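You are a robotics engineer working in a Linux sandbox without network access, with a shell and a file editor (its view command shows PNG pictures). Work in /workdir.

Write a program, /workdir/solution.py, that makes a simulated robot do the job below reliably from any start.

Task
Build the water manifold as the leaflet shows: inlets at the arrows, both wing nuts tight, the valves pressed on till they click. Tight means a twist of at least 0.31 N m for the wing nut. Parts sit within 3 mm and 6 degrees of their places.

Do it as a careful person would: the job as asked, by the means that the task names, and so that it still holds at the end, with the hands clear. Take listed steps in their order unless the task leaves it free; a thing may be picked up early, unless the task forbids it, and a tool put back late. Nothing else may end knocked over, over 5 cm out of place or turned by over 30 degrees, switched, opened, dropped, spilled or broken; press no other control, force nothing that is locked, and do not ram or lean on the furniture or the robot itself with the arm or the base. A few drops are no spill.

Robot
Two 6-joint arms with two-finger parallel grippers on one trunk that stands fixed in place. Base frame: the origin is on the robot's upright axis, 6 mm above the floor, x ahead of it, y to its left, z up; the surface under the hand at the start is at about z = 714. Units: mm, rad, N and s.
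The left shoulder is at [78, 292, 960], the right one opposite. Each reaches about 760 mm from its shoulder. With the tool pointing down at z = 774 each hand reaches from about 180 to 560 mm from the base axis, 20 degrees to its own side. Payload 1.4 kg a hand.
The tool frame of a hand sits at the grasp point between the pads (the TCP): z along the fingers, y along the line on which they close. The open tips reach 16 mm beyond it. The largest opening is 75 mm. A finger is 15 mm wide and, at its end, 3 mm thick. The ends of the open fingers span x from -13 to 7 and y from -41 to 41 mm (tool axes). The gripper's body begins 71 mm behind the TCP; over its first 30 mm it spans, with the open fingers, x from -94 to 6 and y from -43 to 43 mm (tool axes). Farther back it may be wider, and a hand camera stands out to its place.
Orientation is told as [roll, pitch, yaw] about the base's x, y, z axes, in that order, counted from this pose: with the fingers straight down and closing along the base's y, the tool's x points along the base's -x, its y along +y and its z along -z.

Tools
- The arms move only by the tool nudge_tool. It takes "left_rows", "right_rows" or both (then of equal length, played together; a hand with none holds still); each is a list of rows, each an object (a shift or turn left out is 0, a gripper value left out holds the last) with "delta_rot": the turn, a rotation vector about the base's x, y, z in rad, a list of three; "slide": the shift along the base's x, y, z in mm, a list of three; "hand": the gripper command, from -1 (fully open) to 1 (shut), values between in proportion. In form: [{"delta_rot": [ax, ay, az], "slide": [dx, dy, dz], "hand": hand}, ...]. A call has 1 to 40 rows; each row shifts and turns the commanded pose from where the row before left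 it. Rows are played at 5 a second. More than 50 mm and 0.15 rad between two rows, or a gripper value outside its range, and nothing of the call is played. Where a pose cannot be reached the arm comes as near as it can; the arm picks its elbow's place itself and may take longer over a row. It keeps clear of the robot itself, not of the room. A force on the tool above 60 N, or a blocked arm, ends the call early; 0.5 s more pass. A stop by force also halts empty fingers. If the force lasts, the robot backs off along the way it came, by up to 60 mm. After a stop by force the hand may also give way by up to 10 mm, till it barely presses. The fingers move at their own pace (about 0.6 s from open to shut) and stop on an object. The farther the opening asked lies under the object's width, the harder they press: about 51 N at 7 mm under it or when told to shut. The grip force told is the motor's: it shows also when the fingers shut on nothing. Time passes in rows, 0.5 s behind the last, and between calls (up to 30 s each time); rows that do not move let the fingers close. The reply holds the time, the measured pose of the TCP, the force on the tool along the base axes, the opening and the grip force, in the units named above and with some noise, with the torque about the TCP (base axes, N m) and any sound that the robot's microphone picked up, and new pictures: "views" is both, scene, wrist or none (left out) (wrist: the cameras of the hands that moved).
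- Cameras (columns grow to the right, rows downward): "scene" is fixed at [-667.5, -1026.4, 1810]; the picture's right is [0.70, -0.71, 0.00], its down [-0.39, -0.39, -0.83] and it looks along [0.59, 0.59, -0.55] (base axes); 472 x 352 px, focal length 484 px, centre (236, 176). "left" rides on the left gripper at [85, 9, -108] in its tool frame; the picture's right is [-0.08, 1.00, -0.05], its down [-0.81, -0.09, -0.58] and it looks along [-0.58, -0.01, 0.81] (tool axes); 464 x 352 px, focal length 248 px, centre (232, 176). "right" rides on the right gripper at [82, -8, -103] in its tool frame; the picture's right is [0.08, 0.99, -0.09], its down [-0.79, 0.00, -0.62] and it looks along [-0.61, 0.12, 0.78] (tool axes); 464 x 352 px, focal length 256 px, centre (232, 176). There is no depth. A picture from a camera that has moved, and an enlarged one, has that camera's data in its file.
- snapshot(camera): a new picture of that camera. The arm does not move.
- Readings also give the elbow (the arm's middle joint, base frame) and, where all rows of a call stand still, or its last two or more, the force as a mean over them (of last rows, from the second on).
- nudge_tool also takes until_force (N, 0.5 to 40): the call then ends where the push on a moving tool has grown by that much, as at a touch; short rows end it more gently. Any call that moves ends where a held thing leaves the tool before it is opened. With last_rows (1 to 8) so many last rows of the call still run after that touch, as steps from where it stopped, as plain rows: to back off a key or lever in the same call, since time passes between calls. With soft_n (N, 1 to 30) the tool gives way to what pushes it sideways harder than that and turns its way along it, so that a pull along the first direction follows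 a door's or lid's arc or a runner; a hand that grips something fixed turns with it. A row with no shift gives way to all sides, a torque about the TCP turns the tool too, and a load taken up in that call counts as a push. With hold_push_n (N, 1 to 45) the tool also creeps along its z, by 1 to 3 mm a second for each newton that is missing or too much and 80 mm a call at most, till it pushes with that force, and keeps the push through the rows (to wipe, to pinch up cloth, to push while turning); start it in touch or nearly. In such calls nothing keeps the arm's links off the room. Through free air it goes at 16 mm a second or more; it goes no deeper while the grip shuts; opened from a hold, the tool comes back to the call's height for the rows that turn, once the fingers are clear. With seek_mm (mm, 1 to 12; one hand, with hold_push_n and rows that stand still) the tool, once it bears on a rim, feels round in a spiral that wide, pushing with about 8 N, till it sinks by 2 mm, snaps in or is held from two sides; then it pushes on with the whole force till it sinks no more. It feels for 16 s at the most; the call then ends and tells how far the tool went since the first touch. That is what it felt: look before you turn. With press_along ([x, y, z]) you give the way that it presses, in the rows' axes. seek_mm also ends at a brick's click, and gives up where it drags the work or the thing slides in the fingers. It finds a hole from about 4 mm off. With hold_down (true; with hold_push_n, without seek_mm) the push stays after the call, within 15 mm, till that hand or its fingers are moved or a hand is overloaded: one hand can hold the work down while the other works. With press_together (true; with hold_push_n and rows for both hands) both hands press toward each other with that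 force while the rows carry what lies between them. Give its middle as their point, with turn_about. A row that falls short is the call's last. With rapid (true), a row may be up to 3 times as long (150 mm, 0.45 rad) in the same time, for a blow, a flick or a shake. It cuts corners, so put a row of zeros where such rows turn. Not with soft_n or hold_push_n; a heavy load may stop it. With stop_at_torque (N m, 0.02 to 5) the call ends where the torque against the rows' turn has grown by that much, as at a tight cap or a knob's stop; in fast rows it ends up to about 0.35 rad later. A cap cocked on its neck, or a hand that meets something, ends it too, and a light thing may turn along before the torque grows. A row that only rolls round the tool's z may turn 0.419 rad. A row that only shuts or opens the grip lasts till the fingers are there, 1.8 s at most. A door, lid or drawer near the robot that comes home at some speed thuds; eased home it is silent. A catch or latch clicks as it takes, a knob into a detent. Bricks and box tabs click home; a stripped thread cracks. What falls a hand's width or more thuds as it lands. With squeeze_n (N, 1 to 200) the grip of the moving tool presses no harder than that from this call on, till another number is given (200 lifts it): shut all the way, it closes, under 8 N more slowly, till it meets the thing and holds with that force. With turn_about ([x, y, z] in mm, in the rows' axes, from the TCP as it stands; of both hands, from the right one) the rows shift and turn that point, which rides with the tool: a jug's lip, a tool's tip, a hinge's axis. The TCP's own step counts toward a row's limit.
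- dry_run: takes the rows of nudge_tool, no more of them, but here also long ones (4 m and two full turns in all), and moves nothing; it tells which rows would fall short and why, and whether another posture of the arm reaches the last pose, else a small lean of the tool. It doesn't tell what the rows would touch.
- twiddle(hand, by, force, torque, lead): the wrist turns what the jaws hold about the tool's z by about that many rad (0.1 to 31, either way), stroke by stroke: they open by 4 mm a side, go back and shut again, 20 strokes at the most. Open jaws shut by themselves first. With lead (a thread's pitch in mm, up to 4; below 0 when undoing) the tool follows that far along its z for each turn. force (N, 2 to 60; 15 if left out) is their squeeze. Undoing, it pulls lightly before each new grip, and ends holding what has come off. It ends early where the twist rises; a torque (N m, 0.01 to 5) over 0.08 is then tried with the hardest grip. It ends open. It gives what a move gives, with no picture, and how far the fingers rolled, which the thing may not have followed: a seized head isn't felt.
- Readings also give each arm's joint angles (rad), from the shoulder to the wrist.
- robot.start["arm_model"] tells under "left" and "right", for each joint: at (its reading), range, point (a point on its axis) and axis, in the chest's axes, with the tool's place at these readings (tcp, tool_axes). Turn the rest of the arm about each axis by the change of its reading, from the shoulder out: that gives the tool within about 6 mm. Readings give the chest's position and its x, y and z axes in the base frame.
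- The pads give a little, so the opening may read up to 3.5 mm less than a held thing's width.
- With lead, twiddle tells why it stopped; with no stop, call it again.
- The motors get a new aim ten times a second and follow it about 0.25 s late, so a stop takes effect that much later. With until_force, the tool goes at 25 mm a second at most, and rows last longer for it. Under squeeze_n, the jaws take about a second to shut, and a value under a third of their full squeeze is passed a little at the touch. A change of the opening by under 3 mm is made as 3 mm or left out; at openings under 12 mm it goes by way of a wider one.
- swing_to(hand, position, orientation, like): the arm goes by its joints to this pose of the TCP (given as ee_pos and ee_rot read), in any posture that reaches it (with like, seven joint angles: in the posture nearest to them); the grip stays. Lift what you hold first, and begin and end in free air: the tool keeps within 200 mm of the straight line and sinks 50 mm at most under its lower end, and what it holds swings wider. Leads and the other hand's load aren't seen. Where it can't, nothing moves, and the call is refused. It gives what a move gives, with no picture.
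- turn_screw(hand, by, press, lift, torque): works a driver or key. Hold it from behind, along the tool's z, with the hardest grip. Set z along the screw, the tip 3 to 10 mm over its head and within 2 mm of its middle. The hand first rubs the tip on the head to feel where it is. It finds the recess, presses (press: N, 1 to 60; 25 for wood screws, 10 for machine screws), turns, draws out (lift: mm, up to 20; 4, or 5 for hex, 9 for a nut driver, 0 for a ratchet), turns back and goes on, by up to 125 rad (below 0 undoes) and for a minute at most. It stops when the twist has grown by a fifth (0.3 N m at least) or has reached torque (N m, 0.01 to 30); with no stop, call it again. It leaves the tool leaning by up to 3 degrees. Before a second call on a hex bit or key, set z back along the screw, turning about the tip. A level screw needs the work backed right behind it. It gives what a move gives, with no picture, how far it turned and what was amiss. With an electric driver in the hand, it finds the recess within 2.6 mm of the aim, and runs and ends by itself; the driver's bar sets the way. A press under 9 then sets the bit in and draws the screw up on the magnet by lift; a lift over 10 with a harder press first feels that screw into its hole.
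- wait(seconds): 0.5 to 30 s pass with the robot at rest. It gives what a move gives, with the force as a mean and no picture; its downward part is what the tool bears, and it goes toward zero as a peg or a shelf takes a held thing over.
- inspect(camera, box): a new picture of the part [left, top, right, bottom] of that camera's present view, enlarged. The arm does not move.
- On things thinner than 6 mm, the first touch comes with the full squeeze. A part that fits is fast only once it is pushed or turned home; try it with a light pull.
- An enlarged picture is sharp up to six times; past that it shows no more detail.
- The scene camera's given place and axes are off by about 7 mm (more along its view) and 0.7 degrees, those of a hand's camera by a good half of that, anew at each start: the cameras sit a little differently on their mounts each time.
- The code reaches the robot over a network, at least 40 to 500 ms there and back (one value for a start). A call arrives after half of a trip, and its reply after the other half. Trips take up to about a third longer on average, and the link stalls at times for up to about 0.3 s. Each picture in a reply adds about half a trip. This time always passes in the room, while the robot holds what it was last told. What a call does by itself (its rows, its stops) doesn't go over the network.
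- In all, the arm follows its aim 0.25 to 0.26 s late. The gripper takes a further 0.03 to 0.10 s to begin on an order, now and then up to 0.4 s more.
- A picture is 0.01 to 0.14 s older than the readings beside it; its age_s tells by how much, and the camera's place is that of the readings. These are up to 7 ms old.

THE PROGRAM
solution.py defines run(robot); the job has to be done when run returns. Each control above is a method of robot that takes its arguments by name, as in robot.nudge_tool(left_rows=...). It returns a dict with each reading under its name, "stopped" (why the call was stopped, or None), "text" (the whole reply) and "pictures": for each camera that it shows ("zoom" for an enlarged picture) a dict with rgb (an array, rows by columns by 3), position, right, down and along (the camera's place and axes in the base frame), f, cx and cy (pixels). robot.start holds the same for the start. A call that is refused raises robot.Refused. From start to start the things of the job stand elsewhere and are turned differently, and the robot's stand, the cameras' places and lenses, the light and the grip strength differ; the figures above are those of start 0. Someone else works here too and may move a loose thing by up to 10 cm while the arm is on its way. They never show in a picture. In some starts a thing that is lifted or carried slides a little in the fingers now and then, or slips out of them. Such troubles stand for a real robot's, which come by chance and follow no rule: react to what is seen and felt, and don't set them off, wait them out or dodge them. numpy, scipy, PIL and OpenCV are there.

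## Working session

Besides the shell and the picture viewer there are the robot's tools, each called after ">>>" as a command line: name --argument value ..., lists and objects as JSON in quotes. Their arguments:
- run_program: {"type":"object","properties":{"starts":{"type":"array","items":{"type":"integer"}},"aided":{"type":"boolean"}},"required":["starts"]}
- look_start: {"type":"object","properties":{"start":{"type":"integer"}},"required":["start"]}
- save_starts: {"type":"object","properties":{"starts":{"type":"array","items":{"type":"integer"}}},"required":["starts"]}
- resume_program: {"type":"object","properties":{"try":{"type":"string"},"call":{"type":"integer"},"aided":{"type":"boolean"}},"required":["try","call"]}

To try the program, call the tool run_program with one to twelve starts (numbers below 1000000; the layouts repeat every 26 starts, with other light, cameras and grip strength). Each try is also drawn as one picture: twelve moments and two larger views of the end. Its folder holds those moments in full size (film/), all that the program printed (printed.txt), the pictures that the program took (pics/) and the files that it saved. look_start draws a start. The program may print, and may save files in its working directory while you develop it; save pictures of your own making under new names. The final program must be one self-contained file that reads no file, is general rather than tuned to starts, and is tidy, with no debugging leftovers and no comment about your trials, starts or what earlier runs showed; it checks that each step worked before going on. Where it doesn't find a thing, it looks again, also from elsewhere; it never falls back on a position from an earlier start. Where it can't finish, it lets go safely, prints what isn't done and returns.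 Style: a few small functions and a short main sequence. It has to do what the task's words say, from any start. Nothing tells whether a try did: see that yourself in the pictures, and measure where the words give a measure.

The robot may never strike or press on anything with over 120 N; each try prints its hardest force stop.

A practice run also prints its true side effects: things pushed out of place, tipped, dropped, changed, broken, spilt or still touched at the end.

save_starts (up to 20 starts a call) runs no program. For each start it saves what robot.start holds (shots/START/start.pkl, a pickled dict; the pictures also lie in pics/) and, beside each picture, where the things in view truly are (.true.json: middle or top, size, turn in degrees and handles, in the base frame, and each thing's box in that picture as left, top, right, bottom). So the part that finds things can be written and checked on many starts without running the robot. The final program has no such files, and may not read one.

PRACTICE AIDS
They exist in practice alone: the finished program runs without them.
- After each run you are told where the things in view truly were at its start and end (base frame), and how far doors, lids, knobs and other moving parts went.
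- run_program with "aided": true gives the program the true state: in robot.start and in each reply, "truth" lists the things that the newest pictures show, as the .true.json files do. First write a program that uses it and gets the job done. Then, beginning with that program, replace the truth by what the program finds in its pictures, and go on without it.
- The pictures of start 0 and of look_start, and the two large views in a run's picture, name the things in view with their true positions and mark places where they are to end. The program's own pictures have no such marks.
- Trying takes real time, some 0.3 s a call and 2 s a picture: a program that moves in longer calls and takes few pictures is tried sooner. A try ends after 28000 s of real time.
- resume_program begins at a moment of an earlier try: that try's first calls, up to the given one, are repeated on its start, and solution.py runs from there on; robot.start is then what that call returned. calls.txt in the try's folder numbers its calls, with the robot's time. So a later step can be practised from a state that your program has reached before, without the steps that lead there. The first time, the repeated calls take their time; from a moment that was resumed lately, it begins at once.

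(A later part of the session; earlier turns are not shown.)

>>> run_program --starts '[688529,117865,194486,76780,580399,154868,537050,686087,580927,79395,287534,659485]'

```text
start 688529: the program ran to its end; ended at 1814 s after 927 calls; force stops 0; side effects: none; picture: runs/059_start688529/film.png
truly, at the start (base frame, mm): red manifold bar middle [417.0, 100.0, 768.0], turned 177.0 degrees; blue manifold bar middle [442.0, -311.0, 768.0], turned 179.0 degrees; clamp strap middle [497.0, 155.0, 758.0], turned -91.0 degrees; clamp strap middle [482.0, -360.0, 758.0], turned 87.0 degrees; wing nut middle [434.0, 276.0, 737.0], turned -61.0 degrees; wing nut middle [378.0, -365.0, 752.0], turned 77.0 degrees; red valve middle [481.0, 240.0, 772.0], turned -87.0 degrees; red valve middle [513.0, 285.0, 740.0], turned 0.0 degrees; blue valve middle [473.0, -412.0, 772.0], turned -74.0 degrees; blue valve middle [540.0, -430.0, 772.0], turned -78.0 degrees; work light middle [159.0, -771.0, 899.0], turned -45.0 degrees; manifold backboard middle [446.0, -106.0, 780.0], turned -91.0 degrees; manifold job board middle [446.0, -106.0, 742.0], turned -91.0 degrees
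truly, at the end (base frame, mm): red manifold bar middle [489.0, -99.0, 791.0], turned -91.0 degrees; blue manifold bar middle [405.0, -98.0, 791.0], turned -91.0 degrees; clamp strap middle [449.0, -12.0, 799.0], turned -92.0 degrees; clamp strap middle [445.0, -201.0, 799.0], turned 88.0 degrees; wing nut middle [449.0, -11.0, 813.0], turned -175.0 degrees; wing nut middle [445.0, -201.0, 813.0], turned 141.0 degrees; red valve middle [485.0, -62.0, 829.0], turned -91.0 degrees; red valve middle [483.0, -152.0, 829.0], turned -91.0 degrees; blue valve middle [399.0, -150.0, 829.0], turned -91.0 degrees; blue valve middle [401.0, -60.0, 829.0], turned -91.0 degrees
A wing nut slipped from the fingers; looking for it.
The manifold is built: both wing nuts are tight and all four valves have clicked.

start 117865: the program ran to its end; ended at 5278 s after 2677 calls; force stops 0; side effects: none; picture: runs/059_start117865/film.png
truly, at the start (base frame, mm): red manifold bar middle [528.0, 140.0, 756.0], turned -175.0 degrees; blue manifold bar middle [564.0, -269.0, 756.0], turned -175.0 degrees; clamp strap middle [565.0, 219.0, 745.0], turned 129.0 degrees; clamp strap middle [618.0, -311.0, 745.0], turned 96.0 degrees; wing nut middle [407.0, 257.0, 740.0], turned -41.0 degrees; wing nut middle [456.0, -328.0, 740.0], turned -123.0 degrees; red valve middle [480.0, 333.0, 727.0], turned 164.0 degrees; red valve middle [570.0, 318.0, 731.0], turned 110.0 degrees; blue valve middle [585.0, -402.0, 759.0], turned -70.0 degrees; blue valve middle [679.0, -435.0, 727.0], turned -83.0 degrees; work light middle [333.0, -757.0, 886.0], turned -39.0 degrees; manifold backboard middle [546.0, -65.0, 767.0], turned -85.0 degrees; work light battery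 middle [247.0, -867.0, 1032.0], turned -39.0 degrees; manifold job board middle [546.0, -65.0, 730.0], turned -85.0 degrees
truly, at the end (base frame, mm): red manifold bar middle [584.0, -49.0, 779.0], turned -85.0 degrees; blue manifold bar middle [500.0, -56.0, 779.0], turned -85.0 degrees; clamp strap middle [534.0, 34.0, 786.0], turned 95.0 degrees; clamp strap middle [551.0, -156.0, 786.0], turned 95.0 degrees; wing nut middle [535.0, 34.0, 800.0], turned 95.0 degrees; wing nut middle [551.0, -156.0, 801.0], turned -13.0 degrees; red valve middle [584.0, -102.0, 816.0], turned -85.0 degrees; red valve middle [576.0, -12.0, 816.0], turned -86.0 degrees; blue valve middle [499.0, -109.0, 816.0], turned -85.0 degrees; blue valve middle [492.0, -19.0, 816.0], turned -85.0 degrees; work light switch middle [319.0, -774.0, 1064.0], turned to 25.0 degrees (shut -25.0, open 25.0)
truly, parts that move: work light switch turns from -25 (shut) to 25 (open) degrees: 25 at the start, 25 to 25 on the way, 25 at the end
The manifold is built: both wing nuts are tight and all four valves have clicked.

start 194486: the program ran to its end; ended at 2667 s after 1253 calls; force stops 0; side effects: none; picture: runs/059_start194486/film.png
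truly, at the start (base frame, mm): red manifold bar middle [410.0, 222.0, 752.0], turned -175.0 degrees; blue manifold bar middle [444.0, -186.0, 752.0], turned -175.0 degrees; clamp strap middle [446.0, 275.0, 742.0], turned -76.0 degrees; clamp strap middle [500.0, -228.0, 742.0], turned 96.0 degrees; wing nut middle [287.0, 323.0, 736.0], turned -103.0 degrees; wing nut middle [394.0, -252.0, 736.0], turned 143.0 degrees; red valve middle [411.0, 325.0, 739.0], turned 37.0 degrees; red valve middle [500.0, 403.0, 725.0], turned -77.0 degrees; blue valve middle [499.0, -283.0, 756.0], turned -64.0 degrees; blue valve middle [534.0, -393.0, 724.0], turned 74.0 degrees; manifold backboard middle [427.0, 18.0, 764.0], turned -85.0 degrees; work light middle [209.0, -673.0, 883.0], turned -39.0 degrees; manifold job board middle [427.0, 18.0, 726.0], turned -85.0 degrees
truly, at the end (base frame, mm): red manifold bar middle [469.0, 29.0, 775.0], turned -85.0 degrees; blue manifold bar middle [385.0, 24.0, 775.0], turned -85.0 degrees; clamp strap middle [419.0, 113.0, 783.0], turned -86.0 degrees; clamp strap middle [435.0, -76.0, 783.0], turned 94.0 degrees; wing nut middle [420.0, 113.0, 797.0], turned -132.0 degrees; wing nut middle [435.0, -76.0, 797.0], turned -157.0 degrees; red valve middle [469.0, -25.0, 813.0], turned -85.0 degrees; red valve middle [461.0, 65.0, 813.0], turned -86.0 degrees; blue valve middle [384.0, -29.0, 813.0], turned -86.0 degrees; blue valve middle [377.0, 60.0, 813.0], turned -84.0 degrees; work light middle [209.0, -673.0, 883.0], turned -39.0 degrees
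A blue bar slipped from the fingers; looking for it.
A wing nut slipped from the fingers; looking for it.
The manifold is built: both wing nuts are tight and all four valves have clicked.

start 76780: the program ran to its end; ended at 2171 s after 1023 calls; force stops 0; side effects: none; picture: runs/059_start76780/film.png
truly, at the start (base frame, mm): red manifold bar middle [421.0, 71.0, 755.0], turned 175.0 degrees; blue manifold bar middle [384.0, -338.0, 755.0], turned 175.0 degrees; clamp strap middle [489.0, 109.0, 745.0], turned -95.0 degrees; clamp strap middle [428.0, -404.0, 742.0], turned -73.0 degrees; wing nut middle [352.0, 250.0, 724.0], turned -111.0 degrees; wing nut middle [291.0, -407.0, 739.0], turned 7.0 degrees; red valve middle [422.0, 272.0, 727.0], turned 94.0 degrees; red valve middle [495.0, 231.0, 736.0], turned 98.0 degrees; blue valve middle [399.0, -473.0, 759.0], turned -98.0 degrees; blue valve middle [457.0, -466.0, 759.0], turned -82.0 degrees; manifold backboard middle [402.0, -134.0, 767.0], turned -95.0 degrees; manifold job board middle [402.0, -134.0, 729.0], turned -95.0 degrees
truly, at the end (base frame, mm): red manifold bar middle [445.0, -129.0, 778.0], turned -95.0 degrees; blue manifold bar middle [362.0, -121.0, 778.0], turned -96.0 degrees; clamp strap middle [412.0, -39.0, 785.0], turned -96.0 degrees; clamp strap middle [395.0, -228.0, 785.0], turned -96.0 degrees; wing nut middle [412.0, -39.0, 800.0], turned -94.0 degrees; wing nut middle [394.0, -228.0, 800.0], turned -116.0 degrees; red valve middle [435.0, -181.0, 816.0], turned -94.0 degrees; red valve middle [444.0, -92.0, 816.0], turned -95.0 degrees; blue valve middle [352.0, -173.0, 816.0], turned -96.0 degrees; blue valve middle [361.0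, -84.0, 816.0], turned -97.0 degrees; manifold backboard middle [403.0, -134.0, 767.0], turned -95.0 degrees
A wing nut slipped from the fingers; looking for it.
The manifold is built: both wing nuts are tight and all four valves have clicked.

start 580399: the program ran to its end; ended at 2491 s after 1231 calls; force stops 0; side effects: none; picture: runs/059_start580399/film.png
truly, at the start (base frame, mm): red manifold bar middle [489.0, 123.0, 750.0], turned -177.0 degrees; blue manifold bar middle [512.0, -286.0, 750.0], turned -177.0 degrees; clamp strap middle [530.0, 195.0, 740.0], turned 81.0 degrees; clamp strap middle [560.0, -340.0, 740.0], turned -95.0 degrees; wing nut middle [422.0, 320.0, 719.0], turned 93.0 degrees; wing nut middle [393.0, -363.0, 734.0], turned -30.0 degrees; red valve middle [504.0, 277.0, 736.0], turned 57.0 degrees; red valve middle [560.0, 306.0, 725.0], turned 125.0 degrees; blue valve middle [552.0, -384.0, 754.0], turned -70.0 degrees; blue valve middle [610.0, -380.0, 754.0], turned -99.0 degrees; work light middle [266.0, -767.0, 881.0], turned -41.0 degrees
truly, at the end (base frame, mm): red manifold bar middle [542.0, -72.0, 773.0], turned -87.0 degrees; blue manifold bar middle [458.0, -77.0, 773.0], turned -87.0 degrees; clamp strap middle [496.0, 13.0, 781.0], turned 93.0 degrees; clamp strap middle [506.0, -177.0, 781.0], turned -87.0 degrees; wing nut middle [495.0, 13.0, 795.0], turned -37.0 degrees; wing nut middle [506.0, -177.0, 795.0], turned -147.0 degrees; red valve middle [540.0, -126.0, 811.0], turned -86.0 degrees; red valve middle [535.0, -36.0, 811.0], turned -87.0 degrees; blue valve middle [456.0, -130.0, 811.0], turned -87.0 degrees; blue valve middle [451.0, -40.0, 811.0], turned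 -85.0 degrees
A wing nut slipped from the fingers; looking for it.
A wing nut slipped from the fingers; looking for it.
The manifold is built: both wing nuts are tight and all four valves have clicked.

start 154868: the program ran to its end; ended at 2268 s after 1224 calls; force stops 0; side effects: none; picture: runs/059_start154868/film.png
truly, at the start (base frame, mm): red manifold bar middle [416.0, 204.0, 763.0], turned -177.0 degrees; blue manifold bar middle [436.0, -206.0, 763.0], turned -177.0 degrees; clamp strap middle [458.0, 263.0, 753.0], turned 93.0 degrees; clamp strap middle [487.0, -276.0, 750.0], turned 106.0 degrees; wing nut middle [364.0, 290.0, 747.0], turned 96.0 degrees; wing nut middle [333.0, -292.0, 747.0], turned 22.0 degrees; red valve middle [436.0, 374.0, 742.0], turned 83.0 degrees; red valve middle [566.0, 311.0, 735.0], turned 6.0 degrees; blue valve middle [462.0, -342.0, 767.0], turned -106.0 degrees; blue valve middle [632.0, -275.0, 735.0], turned -153.0 degrees; work light middle [186.0, -685.0, 893.0], turned -41.0 degrees
truly, at the end (base frame, mm): red manifold bar middle [468.0, 11.0, 786.0], turned -87.0 degrees; blue manifold bar middle [384.0, 6.0, 786.0], turned -87.0 degrees; clamp strap middle [422.0, 95.0, 793.0], turned 92.0 degrees; clamp strap middle [430.0, -95.0, 793.0], turned 93.0 degrees; wing nut middle [421.0, 95.0, 808.0], turned 21.0 degrees; wing nut middle [430.0, -95.0, 808.0], turned 103.0 degrees; red valve middle [461.0, 48.0, 824.0], turned -87.0 degrees; red valve middle [465.0, -42.0, 824.0], turned -87.0 degrees; blue valve middle [381.0, -47.0, 824.0], turned -87.0 degrees; blue valve middle [377.0, 43.0, 824.0], turned -87.0 degrees; work light middle [186.0, -685.0, 893.0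], turned -41.0 degrees
The manifold is built: both wing nuts are tight and all four valves have clicked.

start 537050: the program ran to its end; ended at 2192 s after 1164 calls; force stops 0; side effects: none; picture: runs/059_start537050/film.png
truly, at the start (base frame, mm): red manifold bar middle [405.0, 96.0, 755.0], turned 177.0 degrees; blue manifold bar middle [386.0, -313.0, 755.0], turned 177.0 degrees; clamp strap middle [454.0, 141.0, 744.0], turned -86.0 degrees; clamp strap middle [425.0, -396.0, 741.0], turned -80.0 degrees; wing nut middle [304.0, 214.0, 738.0], turned -32.0 degrees; wing nut middle [276.0, -345.0, 738.0], turned 178.0 degrees; red valve middle [435.0, 234.0, 741.0], turned -93.0 degrees; red valve middle [517.0, 236.0, 741.0], turned -18.0 degrees; blue valve middle [389.0, -448.0, 758.0], turned -90.0 degrees; blue valve middle [548.0, -456.0, 726.0], turned -14.0 degrees; manifold backboard middle [395.0, -108.0, 766.0], turned -93.0 degrees; manifold job board middle [395.0, -108.0, 729.0], turned -93.0 degrees; manifold leaflet middle [653.0, -119.0, 849.0], turned -91.0 degrees
truly, at the end (base frame, mm): red manifold bar middle [438.0, -101.0, 778.0], turned -93.0 degrees; blue manifold bar middle [355.0, -97.0, 778.0], turned -93.0 degrees; clamp strap middle [402.0, -13.0, 785.0], turned -93.0 degrees; clamp strap middle [392.0, -203.0, 785.0], turned -93.0 degrees; wing nut middle [401.0, -13.0, 799.0], turned -65.0 degrees; wing nut middle [392.0, -203.0, 799.0], turned 102.0 degrees; red valve middle [431.0, -154.0, 815.0], turned -92.0 degrees; red valve middle [435.0, -64.0, 815.0], turned -94.0 degrees; blue valve middle [347.0, -150.0, 815.0], turned -93.0 degrees; blue valve middle [352.0, -60.0,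 815.0], turned -93.0 degrees; manifold backboard middle [396.0, -108.0, 766.0], turned -93.0 degrees
A red valve slipped from the fingers; looking for it.
The manifold is built: both wing nuts are tight and all four valves have clicked.

start 686087: the program ran to its end; ended at 2028 s after 991 calls; force stops 0; side effects: none; picture: runs/059_start686087/film.png
truly, at the start (base frame, mm): red manifold bar middle [452.0, 242.0, 767.0], turned -178.0 degrees; blue manifold bar middle [468.0, -167.0, 767.0], turned -178.0 degrees; clamp strap middle [491.0, 314.0, 753.0], turned -109.0 degrees; clamp strap middle [514.0, -218.0, 757.0], turned 84.0 degrees; wing nut middle [374.0, 310.0, 751.0], turned -175.0 degrees; wing nut middle [375.0, -251.0, 751.0], turned -34.0 degrees; red valve middle [426.0, 433.0, 739.0], turned -167.0 degrees; red valve middle [503.0, 425.0, 739.0], turned 113.0 degrees; blue valve middle [490.0, -273.0, 771.0], turned -79.0 degrees; blue valve middle [549.0, -276.0, 771.0], turned -107.0 degrees; work light middle [213.0, -644.0, 898.0], turned -42.0 degrees; manifold backboard middle [460.0, 37.0, 779.0], turned -88.0 degrees; manifold job board middle [460.0, 37.0, 741.0], turned -88.0 degrees
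truly, at the end (base frame, mm): red manifold bar middle [501.0, 46.0, 790.0], turned -88.0 degrees; blue manifold bar middle [417.0, 45.0, 790.0], turned -88.0 degrees; clamp strap middle [456.0, 133.0, 798.0], turned -88.0 degrees; clamp strap middle [463.0, -57.0, 798.0], turned 92.0 degrees; wing nut middle [456.0, 133.0, 812.0], turned 111.0 degrees; wing nut middle [463.0, -57.0, 812.0], turned -148.0 degrees; red valve middle [495.0, 83.0, 828.0], turned -88.0 degrees; red valve middle [498.0, -7.0, 828.0], turned -88.0 degrees; blue valve middle [414.0, -8.0, 828.0], turned -88.0 degrees; blue valve middle [411.0, 82.0, 828.0], turned -88.0 degrees; work light middle [213.0, -644.0, 898.0], turned -42.0 degrees
A red valve slipped from the fingers; looking for it.
The manifold is built: both wing nuts are tight and all four valves have clicked.

start 580927: the program ran to its end; ended at 2250 s after 1152 calls; force stops 0; side effects: none; picture: runs/059_start580927/film.png
truly, at the start (base frame, mm): red manifold bar middle [526.0, -217.0, 750.0], turned -178.0 degrees; blue manifold bar middle [512.0, 192.0, 750.0], turned -178.0 degrees; clamp strap middle [533.0, 255.0, 739.0], turned 102.0 degrees; clamp strap middle [573.0, -273.0, 739.0], turned -88.0 degrees; wing nut middle [424.0, 332.0, 734.0], turned -91.0 degrees; wing nut middle [496.0, -351.0, 736.0], turned -147.0 degrees; red valve middle [597.0, 371.0, 721.0], turned -114.0 degrees; blue valve middle [560.0, -333.0, 753.0], turned -88.0 degrees; blue valve middle [676.0, -331.0, 730.0], turned 51.0 degrees; work light middle [269.0, -693.0, 880.0], turned -42.0 degrees
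truly, at the end (base frame, mm): red manifold bar middle [560.0, -4.0, 772.0], turned -88.0 degrees; blue manifold bar middle [477.0, -7.0, 772.0], turned -88.0 degrees; clamp strap middle [516.0, 82.0, 780.0], turned 92.0 degrees; clamp strap middle [522.0, -108.0, 780.0], turned -88.0 degrees; wing nut middle [516.0, 82.0, 794.0], turned -76.0 degrees; wing nut middle [522.0, -108.0, 794.0], turned 78.0 degrees; red valve middle [554.0, 33.0, 810.0], turned -88.0 degrees; red valve middle [557.0, -57.0, 810.0], turned -89.0 degrees; blue valve middle [470.0, 30.0, 810.0], turned -88.0 degrees; work light middle [269.0, -693.0, 880.0], turned -42.0 degrees
The manifold is built: both wing nuts are tight and all four valves have clicked.

start 79395: the program ran to its end; ended at 2471 s after 1261 calls; force stops 0; side effects: none; picture: runs/059_start79395/film.png
truly, at the start (base frame, mm): red manifold bar middle [525.0, -258.0, 761.0], turned 175.0 degrees; blue manifold bar middle [545.0, 151.0, 761.0], turned 173.0 degrees; clamp strap middle [606.0, 198.0, 751.0], turned 80.0 degrees; clamp strap middle [568.0, -311.0, 751.0], turned -98.0 degrees; wing nut middle [470.0, 335.0, 730.0], turned -12.0 degrees; wing nut middle [468.0, -324.0, 745.0], turned -80.0 degrees; red valve middle [538.0, 261.0, 750.0], turned -149.0 degrees; red valve middle [654.0, 237.0, 748.0], turned 10.0 degrees; blue valve middle [515.0, -381.0, 765.0], turned -111.0 degrees; blue valve middle [614.0, -384.0, 765.0], turned -95.0 degrees; work light middle [210.0, -697.0, 891.0], turned -49.0 degrees
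truly, at the end (base frame, mm): red manifold bar middle [584.0, -50.0, 784.0], turned -96.0 degrees; blue manifold bar middle [500.0, -40.0, 784.0], turned -96.0 degrees; clamp strap middle [550.0, 41.0, 791.0], turned 84.0 degrees; clamp strap middle [531.0, -148.0, 791.0], turned -96.0 degrees; wing nut middle [551.0, 41.0, 806.0], turned -137.0 degrees; wing nut middle [532.0, -148.0, 806.0], turned 0.0 degrees; red valve middle [574.0, -102.0, 822.0], turned -96.0 degrees; red valve middle [583.0, -12.0, 822.0], turned -100.0 degrees; blue valve middle [490.0, -93.0, 822.0], turned -95.0 degrees; blue valve middle [499.0, -3.0, 822.0], turned -96.0 degrees; work light middle [210.0, -697.0, 891.0], turned -49.0 degrees
truly, parts that move: work light switch turns from -25 (shut) to 25 (open) degrees: 25 at the start, 25 to 25 on the way, 25 at the end
A blue bar slipped from the fingers; looking for it.
A blue bar slipped from the fingers; looking for it.
A blue bar slipped from the fingers; looking for it.
A red valve slipped from the fingers; looking for it.
The manifold is built: both wing nuts are tight and all four valves have clicked.

start 287534: the program ran to its end; ended at 2252 s after 1089 calls; force stops 0; side effects: none; picture: runs/059_start287534/film.png
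truly, at the start (base frame, mm): red manifold bar middle [402.0, 173.0, 752.0], turned -178.0 degrees; blue manifold bar middle [415.0, -237.0, 752.0], turned -178.0 degrees; clamp strap middle [426.0, 224.0, 742.0], turned 89.0 degrees; clamp strap middle [455.0, -297.0, 742.0], turned 93.0 degrees; wing nut middle [288.0, 261.0, 736.0], turned -115.0 degrees; wing nut middle [318.0, -321.0, 736.0], turned -37.0 degrees; red valve middle [338.0, 352.0, 724.0], turned -88.0 degrees; red valve middle [457.0, 287.0, 739.0], turned 143.0 degrees; blue valve middle [472.0, -338.0, 756.0], turned -80.0 degrees; blue valve middle [639.0, -353.0, 724.0], turned 7.0 degrees; manifold backboard middle [409.0, -32.0, 763.0], turned -88.0 degrees; manifold job board middle [409.0, -32.0, 726.0], turned -88.0 degrees; manifold leaflet middle [674.0, -54.0, 846.0], turned -89.0 degrees
truly, at the end (base frame, mm): red manifold bar middle [451.0, -22.0, 775.0], turned -88.0 degrees; blue manifold bar middle [367.0, -25.0, 775.0], turned -88.0 degrees; clamp strap middle [407.0, 63.0, 782.0], turned 91.0 degrees; clamp strap middle [412.0, -127.0, 782.0], turned 91.0 degrees; wing nut middle [406.0, 63.0, 797.0], turned -132.0 degrees; wing nut middle [412.0, -127.0, 797.0], turned -81.0 degrees; red valve middle [445.0, 15.0, 813.0], turned -89.0 degrees; red valve middle [447.0, -75.0, 813.0], turned -89.0 degrees; blue valve middle [364.0, -78.0, 813.0], turned -89.0 degrees; blue valve middle [361.0, 12.0, 813.0], turned -89.0 degrees
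The manifold is built: both wing nuts are tight and all four valves have clicked.

start 659485: the program ran to its end; ended at 2161 s after 1126 calls; force stops 0; side effects: none; picture: runs/059_start659485/film.png
truly, at the start (base frame, mm): red manifold bar middle [469.0, -320.0, 756.0], turned 1.0 degrees; blue manifold bar middle [460.0, 90.0, 756.0], turned 1.0 degrees; clamp strap middle [509.0, 140.0, 746.0], turned -97.0 degrees; clamp strap middle [515.0, -376.0, 746.0], turned -89.0 degrees; wing nut middle [383.0, 276.0, 725.0], turned 180.0 degrees; wing nut middle [398.0, -411.0, 740.0], turned -151.0 degrees; red valve middle [489.0, 271.0, 728.0], turned 83.0 degrees; red valve middle [567.0, 271.0, 728.0], turned -55.0 degrees; blue valve middle [496.0, -407.0, 760.0], turned -100.0 degrees; blue valve middle [589.0, -479.0, 740.0], turned -53.0 degrees; manifold backboard middle [464.0, -115.0, 768.0], turned -89.0 degrees; manifold job board middle [464.0, -115.0, 730.0], turned -89.0 degrees; manifold leaflet middle [740.0, -69.0, 851.0], turned -88.0 degrees
truly, at the end (base frame, mm): red manifold bar middle [507.0, -106.0, 779.0], turned -89.0 degrees; blue manifold bar middle [423.0, -108.0, 779.0], turned -89.0 degrees; clamp strap middle [463.0, -20.0, 787.0], turned -89.0 degrees; clamp strap middle [467.0, -210.0, 787.0], turned -89.0 degrees; wing nut middle [463.0, -20.0, 801.0], turned 117.0 degrees; wing nut middle [467.0, -210.0, 801.0], turned 78.0 degrees; red valve middle [503.0, -160.0, 817.0], turned -89.0 degrees; red valve middle [501.0, -69.0, 817.0], turned -90.0 degrees; blue valve middle [419.0, -161.0, 817.0], turned -89.0 degrees; blue valve middle [417.0, -72.0, 817.0], turned -89.0 degrees
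The manifold is built: both wing nuts are tight and all four valves have clicked.
```

View /workdir/runs/059_start580927/film.png

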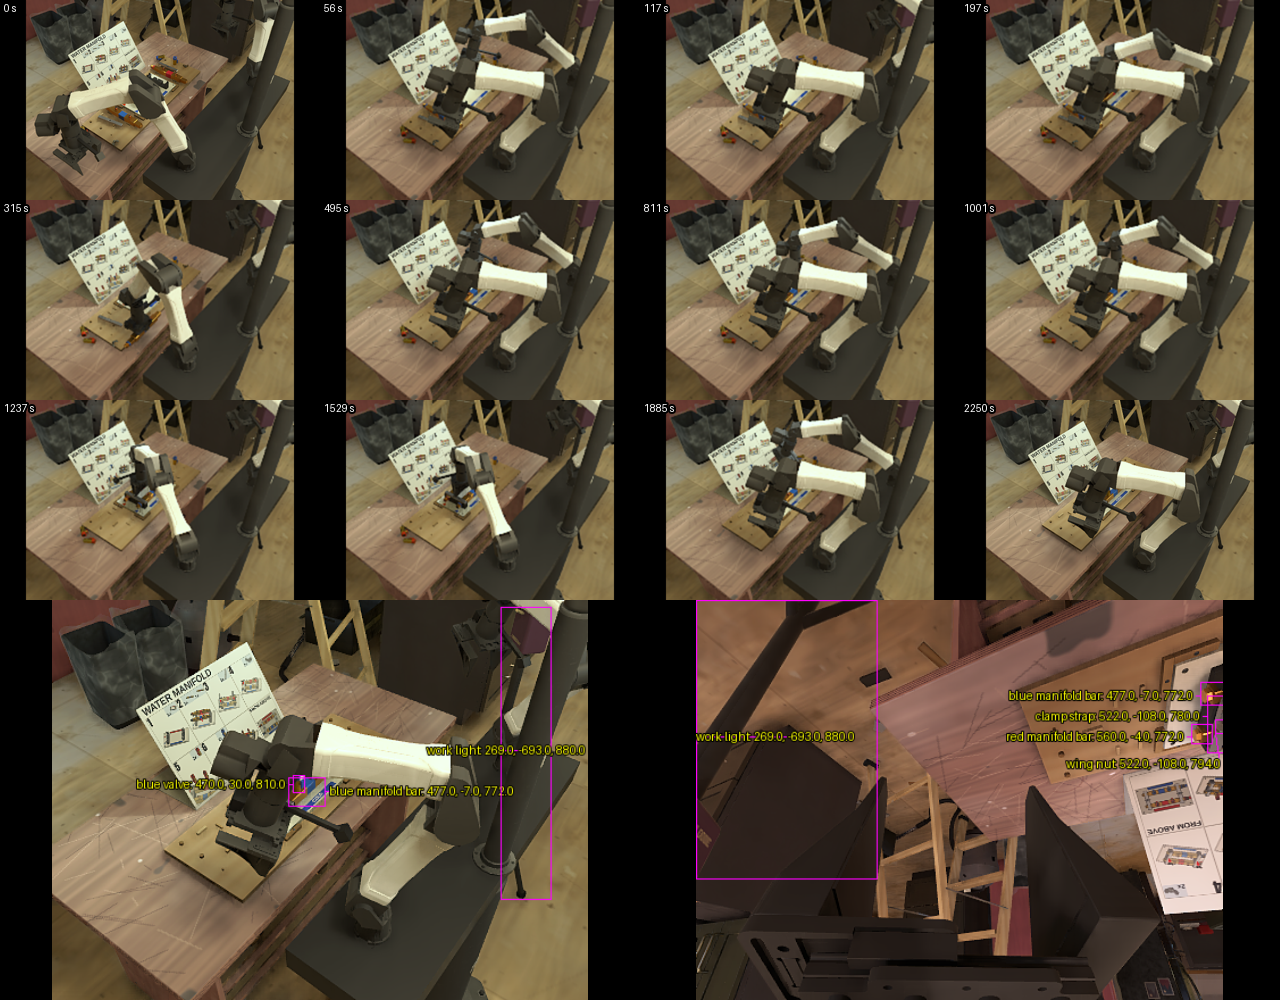

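```bash
cd /workdir && md5sum solution.py && cat mq.py && ls runs/059_start580927 && ls runs/059_start580927/film && ls runs/059_start580927/pics | grep png | tail -20 && tail -12 runs/059_start580927/calls.txt | cut -c1-220
```

```text
7fbd1e7d1b666984df6dedf505046ce8  solution.py
import glob,cv2,numpy as np,os,sys
# mq.py RUN a b kind scale cols
run,a,b,kind,k,cols=sys.argv[1],int(sys.argv[2]),int(sys.argv[3]),sys.argv[4],float(sys.argv[5]),int(sys.argv[6])
N=lambda f:int(os.path.basename(f).split('_')[0])
fs=sorted([f for f in glob.glob('/workdir/runs/%s/pics/*.png'%run) if a<=N(f)<=b and (kind=='all' or ('zoom' in f)==(kind=='zoom'))],key=N)
ims=[cv2.putText(cv2.resize(cv2.imread(f),(int(464*k),int(352*k)),interpolation=cv2.INTER_AREA),str(N(f)),(2,12),0,.45,(0,255,255),1) for f in fs]
ims+=[ims[0]*0]*(-len(ims)%cols)
cv2.imwrite('/workdir/pics/m.png',np.vstack([np.hstack(ims[i:i+cols]) for i in range(0,len(ims),cols)])); print(len(fs))
calls.txt
film
film.png
pics
printed.txt
solution.py
00_0s.png
01_56s.png
02_117s.png
03_197s.png
04_315s.png
05_495s.png
06_811s.png
07_1001s.png
08_1237s.png
09_1529s.png
10_1885s.png
11_2250s.png
918_left.png
919_zoom.png
922_zoom.png
927_left.png
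928_zoom.png
930_left.png
931_zoom.png
934_left.png
935_zoom.png
950_zoom.png
962_left.png
963_zoom.png
966_zoom.png
976_left.png
977_zoom.png
979_left.png
980_zoom.png
989_left.png
990_zoom.png
995_zoom.png
1141 2228.4 s nudge_tool
1142 2230.7 s nudge_tool
1143 2233.2 s nudge_tool
1144 2235.9 s nudge_tool
1145 2237.9 s nudge_tool
1146 2238.8 s swing_to
1147 2239.9 s nudge_tool
1148 2242.4 s nudge_tool
1149 2243.4 s nudge_tool
1150 2243.6 s snapshot
1151 2243.9 s inspect
1152 2250.3 s nudge_tool
```

```bash
cd /workdir && ls runs/059_start580927/pics | grep png | sort -n | tail -14 && python3 mq.py 059_start580927 1125 1152 all 1.0 3
```

```text
1175_right.png
1176_zoom.png
1183_right.png
1184_zoom.png
1187_zoom.png
1193_right.png
1194_zoom.png
1196_right.png
1197_zoom.png
1199_right.png
1200_zoom.png
1206_zoom.png
1218_right.png
1219_zoom.png
7
```

```bash
cd /workdir && python3 mq.py 059_start580927 1206 1219 all 1.3 3
```

```text
3
```

View /workdir/pics/m.png

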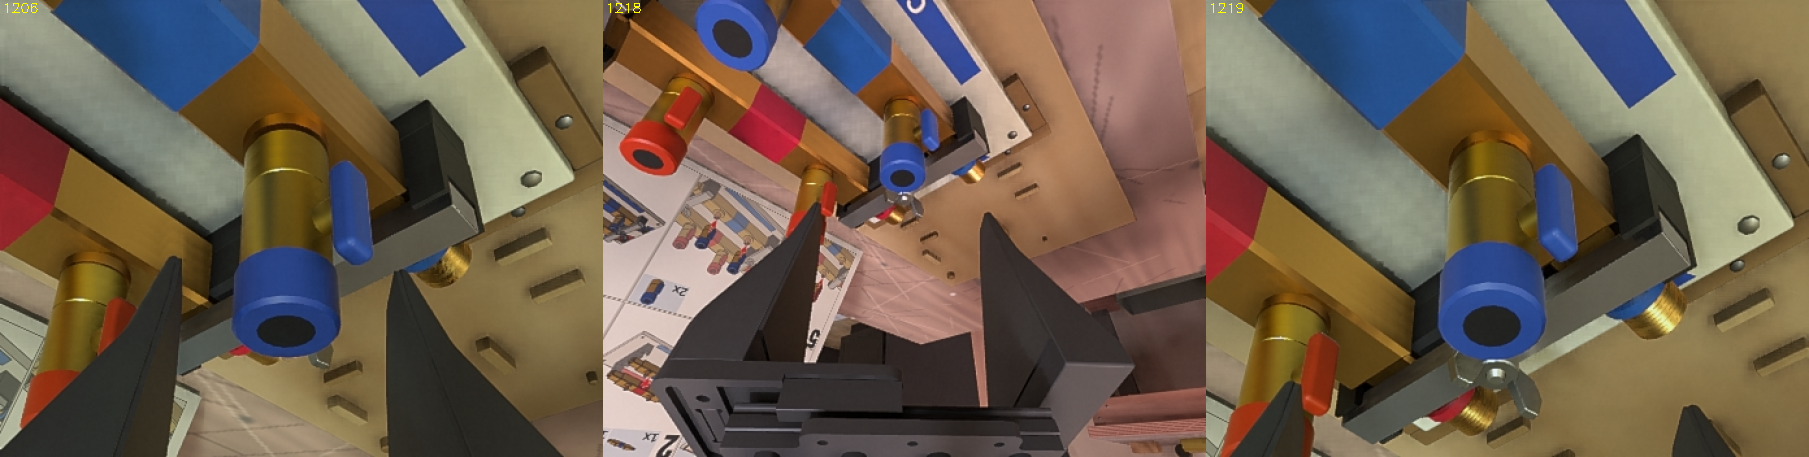

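View /workdir/runs/059_start117865/film.png

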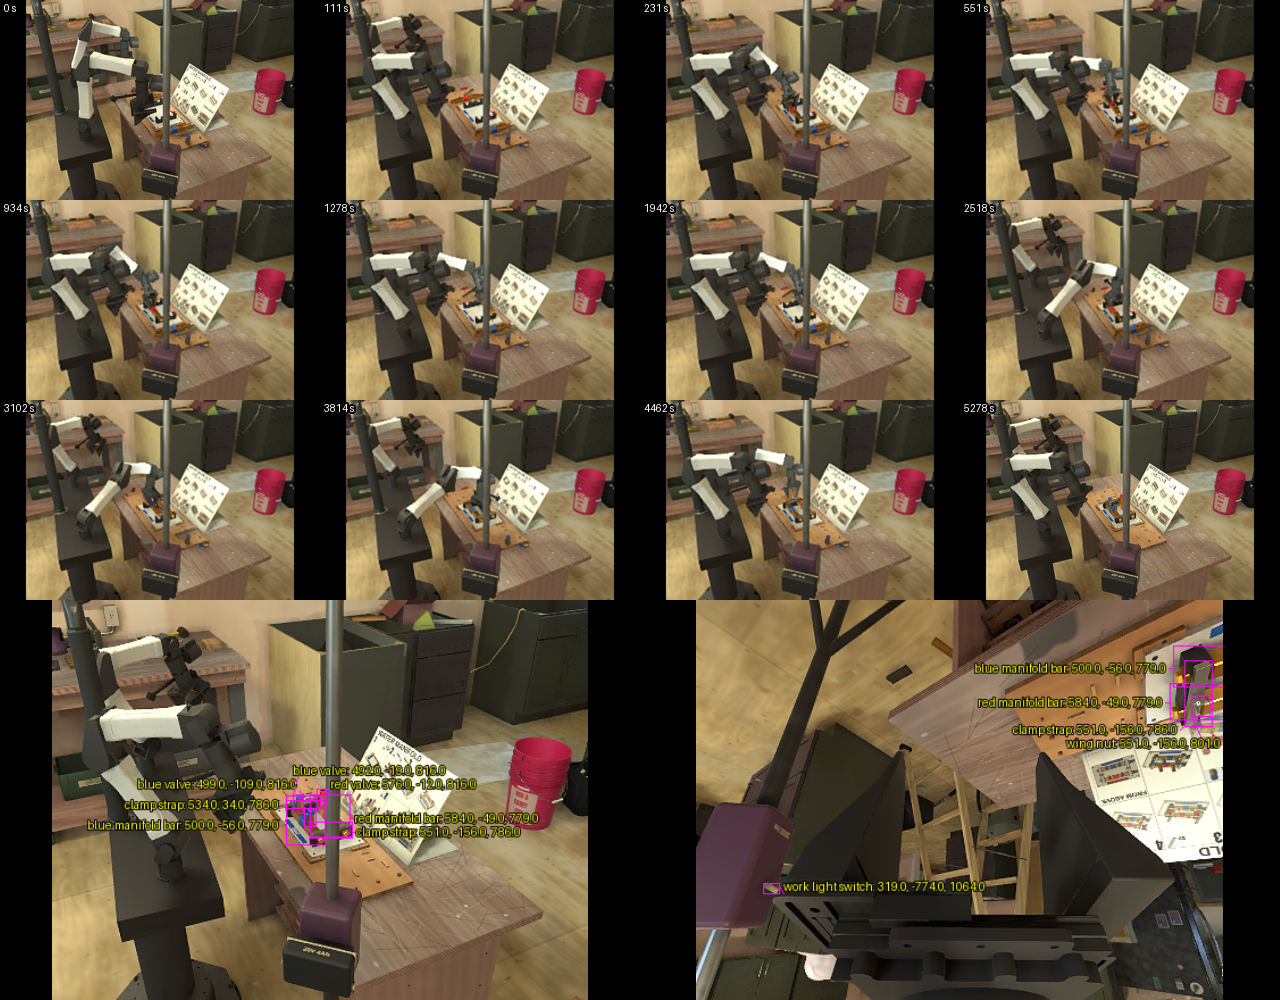

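```bash
cd /workdir && cat runs/059_start117865/printed.txt && awk '{b=int($2/400); c[b" "$4]++} END{for(k in c) print k, c[k]}' runs/059_start117865/calls.txt | sort -n | awk '{a[$1]=a[$1]" "$2":"$3} END{for(i=0;i<14;i++) print i*400, a[i]}' && ls runs/059_start117865/pics | grep png | sort -n | tail -1 && grep -n "^def \|^class " solution.py | tail -45 && sed -n '/^def run/,$p' solution.py
```

```text
The manifold is built: both wing nuts are tight and all four valves have clicked.
0  inspect:32 nudge_tool:120 snapshot:28 swing_to:9
400  inspect:19 nudge_tool:152 snapshot:17 swing_to:13
800  inspect:18 nudge_tool:156 snapshot:17 swing_to:10
1200  inspect:19 nudge_tool:147 snapshot:17 swing_to:13
1600  inspect:20 nudge_tool:146 snapshot:18 swing_to:9
2000  inspect:45 nudge_tool:128 snapshot:19 swing_to:10
2400  inspect:23 nudge_tool:142 snapshot:19 swing_to:12
2800  inspect:23 nudge_tool:152 snapshot:18 swing_to:14
3200  inspect:24 nudge_tool:155 snapshot:20 swing_to:12
3600  inspect:15 nudge_tool:159 snapshot:15 swing_to:14
4000  inspect:21 nudge_tool:156 snapshot:18 swing_to:18
4400  inspect:17 nudge_tool:155 snapshot:14 swing_to:14
4800  inspect:35 nudge_tool:143 snapshot:24 swing_to:16
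5200  inspect:7 nudge_tool:32 snapshot:5 swing_to:3
2763_zoom.png
838:def merit(view, shape, T, share, others):
843:def search(view, part, ray, others):
868:class Relief:
896:def lean_of(tools):
901:def awkwardness(arm, relief, tools, width, grace=0):
920:def overlean(part, grasps):
925:def resting_places(part, relief, tries):
942:class Plan:
1010:def levelled(part):
1026:class Job:
1082:def find_leaflet(job, arm):
1093:def visible(view, part, T, others):
1100:def refit(view, part, T, others, turns, least=None):
1118:def examine(job, arm, part, T, turns, least=None):
1124:def squared(part, T, axis):
1130:def grounded(part, T):
1137:def take_stock(job, arm):
1160:def look_at(job, x, y, yaw=0):
1166:def survey(job, enough):
1181:class Hold:
1253:def locate(job, arm, part):
1265:def roomy_opening(relief, part, grasp, width):
1275:def hover(relief, T, opening):
1280:def approach(job, plan):
1297:def take(job, plan):
1323:def hindrance(part, relief, way):
1331:def best_push(job, part, seed, count=20000):
1355:def dislodge(job, plan, attempt):
1374:def deliver(plan, hold):
1406:def insert(hold, seat):
1421:def faces_right(hold, seat):
1431:def press_home(hold):
1446:def swing(arm, hub, start, end):
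1455:def sight_nut(job, arm, nut):
1467:def stroke(arm, hub, yaw, twist):
1488:def on_stud(part):
1493:def tighten(job, nut):
1520:def seats(job, part):
1533:def stopovers(job, part):
1538:def advance(job, part, plan, attempt):
1557:def install(job, name):
1584:def get_bearings(job):
1597:def build(job):
1602:def withdraw(job):
1614:def run(robot):
def run(robot):
    job = Job(robot)
    try:
        get_bearings(job)
        build(job)
        print("The manifold is built: both wing nuts are tight and all four valves have clicked.")
    except (Trouble, robot.Refused) as trouble:
        print(f"Stopped: {trouble}. Not fitted:", ", ".join(part.name for part in job.parts if not part.fitted))
    finally:
        withdraw(job)
```

```bash
cd /workdir && python3 - <<'E'
import glob,cv2,numpy as np,os
N=lambda f:int(os.path.basename(f).split('_')[0])
fs=sorted([f for f in glob.glob('runs/059_start117865/pics/*.png') if 'zoom' not in f and 'scene' not in f],key=N)
print(len(fs))
fs=fs[8::3][:80]
k=.42
ims=[cv2.putText(cv2.resize(cv2.imread(f),(int(464*k),int(352*k)),interpolation=cv2.INTER_AREA),str(N(f)),(2,12),0,.45,(0,255,255),1) for f in fs]
ims+=[ims[0]*0]*(-len(ims)%10)
cv2.imwrite('pics/slow_117865.png',np.vstack([np.hstack(ims[i:i+10]) for i in range(0,len(ims),10)]))
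E
sed -n 1374,1583p solution.py
```

```text
251
def deliver(plan, hold):
    """Carry the part to its seat, to a resting place or else back, and leave it there. Tells whether it went home."""
    if "valve" in hold.part.name and min(gap(hold.T, seat)[0] for seat in plan.places[:plan.seats]) < 12:
        hold.let_go()    # it withstood the pull, so it has clicked on before
        return True
    for _ in range(6):
        hold.check()
        index = plan.destination(hold.arm, hold.grasp, hold.width)
        place, above = plan.places[index], hold.arm.tool
        if not hold.carry_over(place, plan.relief):
            continue
        if index >= plan.origin:
            break
        if insert(hold, place):
            home = "valve" not in hold.part.name or (faces_right(hold, place) and press_home(hold))
            hold.let_go()
            return home and index < plan.seats
        hold.arm.line(above, 6)
        hold.arm.shunned.append(hold.arm.q)
        plan.left[:plan.origin] = np.inf
    else:
        index = plan.origin
        hold.carry_over(plan.places[index], plan.relief)
    hold.put_down(plan.places[index], plan.rests[index])
    return False


# ---------------------------------------------------------------- fitting

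TWIST = 0.6    # N m as the wrist reads it: the 0.31 asked for, the joint's friction and a good margin


def insert(hold, seat):
    """Set the part into its seat, trying a little to each side where it catches. Tells whether it went in."""
    clear, short = min(STUD_TOP + 5 - seat[2, 3], 30), 2 if hold.part.name == "wing nut" else 3.2
    for x, y in ((0, 0), (0, 0), (1.2, 0), (-1.2, 0), (0, 1.5), (0, -1.5)):
        place = pose((x, y, 0)) @ seat
        hold.arm.line(raised(place, clear + 10) @ hold.grasp, 5)
        hold.check()
        if hold.arm.leeway((place @ hold.grasp)[None])[0] < -0.12:
            break
        hold.arm.descend(raised(place, clear) @ hold.grasp, 1.2)
        if hold.lower(place, 2) < short and gap(hold.T, seat)[0] < 6:
            return True
    return False


def faces_right(hold, seat):
    """Open the jaws, which may hide the valve's handle, and grip again unless it points the wrong way."""
    hold.open()
    seen = examine(hold.job, hold.arm, hold.part, hold.part.T, hold.part.turns)
    right = seen is None or abs(between(seat, seen)[5]) < rad(4)
    if right:
        hold.arm.set_jaws(0, squeeze_n=200)
    return right


def press_home(hold):
    """Lean on the valve and give it ever firmer pushes until it clicks. Tells whether it did.

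    The pushes are short, because an arm that stands still far behind its command counts as blocked.
    """
    arm, start, point = hold.arm, hold.arm.tool, hold.T[:3, 3]

    def press(*forces, **options):
        arm.bear(start, point, np.outer(forces, (0, 0, -1, 0, 0, 0)), **options)
        return "snap" in arm.news or "click" in arm.news

    clicked = press(*range(2, 17, 2)) or any(press(*range(21, f + 1, 5), 20, 16, rapid=True) for f in range(26, 57, 5))
    return press(13, 10, 7) or clicked


def swing(arm, hub, start, end):
    """Joint angles that swing the fingertips round the pose hub, from one yaw to another, as upright as the arm can."""
    path = []
    for yaw in np.linspace(start, end, int(abs(end - start) / 6) + 2)[1:]:
        tools = np.array([hub @ spin(Y, -lean) @ leaning(yaw, 0) @ pose((0.5, 0, -16)) for lean in range(36)])
        path.append(arm.joints(tools[np.argmax(np.minimum(arm.leeway(raised(tools, 10)), 0.02))]))
    return path


def sight_nut(job, arm, nut):
    """Note how high the nut stands on its stud, and how it is turned."""
    job.look(arm, job.placed(nut))
    foot, others = nut.T[:3, 3], [(gripper(arm.opening), arm.tool), BOARD, *job.placed(nut)]
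    view = arm.picture(foot + 9 * Z, 70).shrunk(2, foot)
    guesses = [slide(view, nut.shape, pose(foot) @ spin(Z, yaw), 8, others) for yaw in range(0, 180, 6)]
    guesses.sort(key=lambda g: -g[1])
    fits = [fit(view, nut.shape, T, others, (2, 0.05), (3, 2, 2))[:2] for T, _ in guesses[:4]]
    seen = max(fits, key=lambda f: f[1])[0]
    nut.T = pose((*foot[:2], np.clip(seen[2, 3], NUT_SEAT, THREAD_START + 2))) @ spin(Z, heading(seen[:3, 0]))


def stroke(arm, hub, yaw, twist):
    """Grip the nut's hub at that yaw, bear down lightly and turn it on, in short steps once it drags.

    Returns the yaw and the twist reached; the twist is None if the fingers found no hold.
    """
    arm.drive(swing(arm, raised(hub, 10), 90, yaw))
    arm.set_jaws(HUB + 2 * PLAY)
    goal = arm.base @ tool_at(swing(arm, hub, yaw, yaw)[0])
    if arm.descend(goal, 2) or gap(arm.tool, raised(goal, -3))[0] < 3:
        arm.set_jaws(0, squeeze_n=200)
        arm.load = -4
    with contextlib.suppress(Slipped):
        while abs(arm.opening - HUB) < 4:
            start, yaw = yaw, max(yaw - (45 if twist < 0.25 else 12), -90)
            arm.drive(swing(arm, raised(hub, -1), start, yaw), free=False)
            twist = arm.torque[2]
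            if yaw == -90 or twist >= TWIST:
                return yaw, twist
    return yaw, None


def on_stud(part):
    stud = pose((0, np.sign(part.T[1, 3]) * BRACKET_Y, THREAD_START - 2))
    return part.name == "wing nut" and gap(part.T, stud)[0] < 8


def tighten(job, nut):
    """Turn the nut down, half a turn at a time, until it is on the strap and twice in a row bears the twist."""
    nut.T = pose((0, np.sign(nut.T[1, 3]) * BRACKET_Y, nut.T[2, 3]))
    middle = np.r_[nut.T[:2, 3], NUT_SEAT + 5]
    arm = min(job.arms, key=lambda arm: np.linalg.norm(arm.base[:3, 3] - middle))
    hub, twists, misses = pose(middle) @ spin(Z, heading(middle - arm.base[:3, 3])), [0], 0
    job.travel(arm, swing(arm, raised(hub, 30), 90, 90)[0])
    arm.set_jaws(52)
    for _ in range(30):
        sight_nut(job, arm, nut)
        hub[2, 3] = max(middle[2], nut.T[2, 3] + 1)
        yaw, twist = stroke(arm, hub, (heading(nut.T[:3, 0] @ hub[:3, :3]) + 60) % 180 - 72, twists[-1])
        twists, misses = (twists, misses + 1) if twist is None else ([*twists, twist], 0)
        arm.relax()
        arm.set_jaws(52)
        tight = min(twists[-2:]) >= TWIST and nut.T[2, 3] < NUT_SEAT + 4
        if tight or misses == 3 or min(twists[-5:]) >= TWIST:
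            break
        arm.drive(swing(arm, raised(hub, 10), yaw, 90))
    arm.line(raised(arm.tool, 30), 8)
    if misses == 3:
        locate(job, arm, nut)
    elif not tight:
        raise Trouble("a wing nut does not screw down")
    return tight


def seats(job, part):
    """The poses in which the part may be fitted and that are still free."""
    if "bar" in part.name:
        poses = [pose((BAR_X[part.colour], 0, BAR_SEAT)) @ spin(Z, 90)]
    elif "valve" in part.name:
        poses = [pose((BAR_X[part.colour], y, VALVE_SEAT)) @ spin(Z, 180) for y in both(STUB_Y)]
    else:
        z, step = (STRAP_SEAT, 180) if part.name == "strap" else (THREAD_START, 15)
        poses = [pose((0, y, z)) @ spin(Z, yaw) for y in both(BRACKET_Y) for yaw in range(0, 360, step)]
    taken = [other.T[1, 3] > 0 for other in job.parts if other.fitted and other.name == part.name]
    return [T for T in poses if (T[1, 3] > 0) not in taken]


def stopovers(job, part):
    """The first bar may change hands in the other one's seat."""
    return [] if any(other.fitted for other in job.parts) else [pose((-BAR_X[part.colour], 0, BAR_SEAT)) @ spin(Z, 90)]


def advance(job, part, plan, attempt):
    """Make one move of the plan. Tells whether the part is now fitted and seen to sit in its place."""
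    if on_stud(part):
        return tighten(job, part)
    if plan.grasp() is None:
        dislodge(job, plan, attempt)
        return False
    hold = take(job, plan)
    if hold is None or not deliver(plan, hold) or part.T is None:
        return False
    if part.name == "wing nut":
        return on_stud(part) and tighten(job, part)
    for seat in plan.places[:plan.seats]:
        if np.less(gap(part.T, seat), (4.5, 10)).all():
            part.T = seat
            return True
    return False


def install(job, name):
    """Fit the handiest loose part of that name."""
    loose = [part for part in job.parts if part.name == name and not part.fitted]
    for arm in job.arms:
        arm.shunned.clear()
    for move in range(24):
        survey(job, lambda: any(part.T is not None for part in loose))
        plans = [Plan(job.arms, part, job.relief(part), seats(job, part), stopovers(job, part), 200 + 20 * move)
                 for part in loose if part.T is not None]
        if not plans:
            raise Trouble(f"a {name} was not found")
        plan = min(plans, key=lambda plan: 0 if on_stud(plan.part) else plan.cost())
        try:
            plan.part.fitted = advance(job, plan.part, plan, move)
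        except Slipped:
            print(f"A {name} slipped from the fingers; looking for it.")
            job.lose(plan.part, job.busy.tool)
            job.busy.set_jaws(job.busy.opening + 2 * PLAY)
            job.busy.line(raised(job.busy.tool, 30), 10)
        job.busy.set_jaws(75)
        if plan.part.fitted:
            return
    raise Trouble(f"a {name} could not be fitted")


# ---------------------------------------------------------------- the job
```

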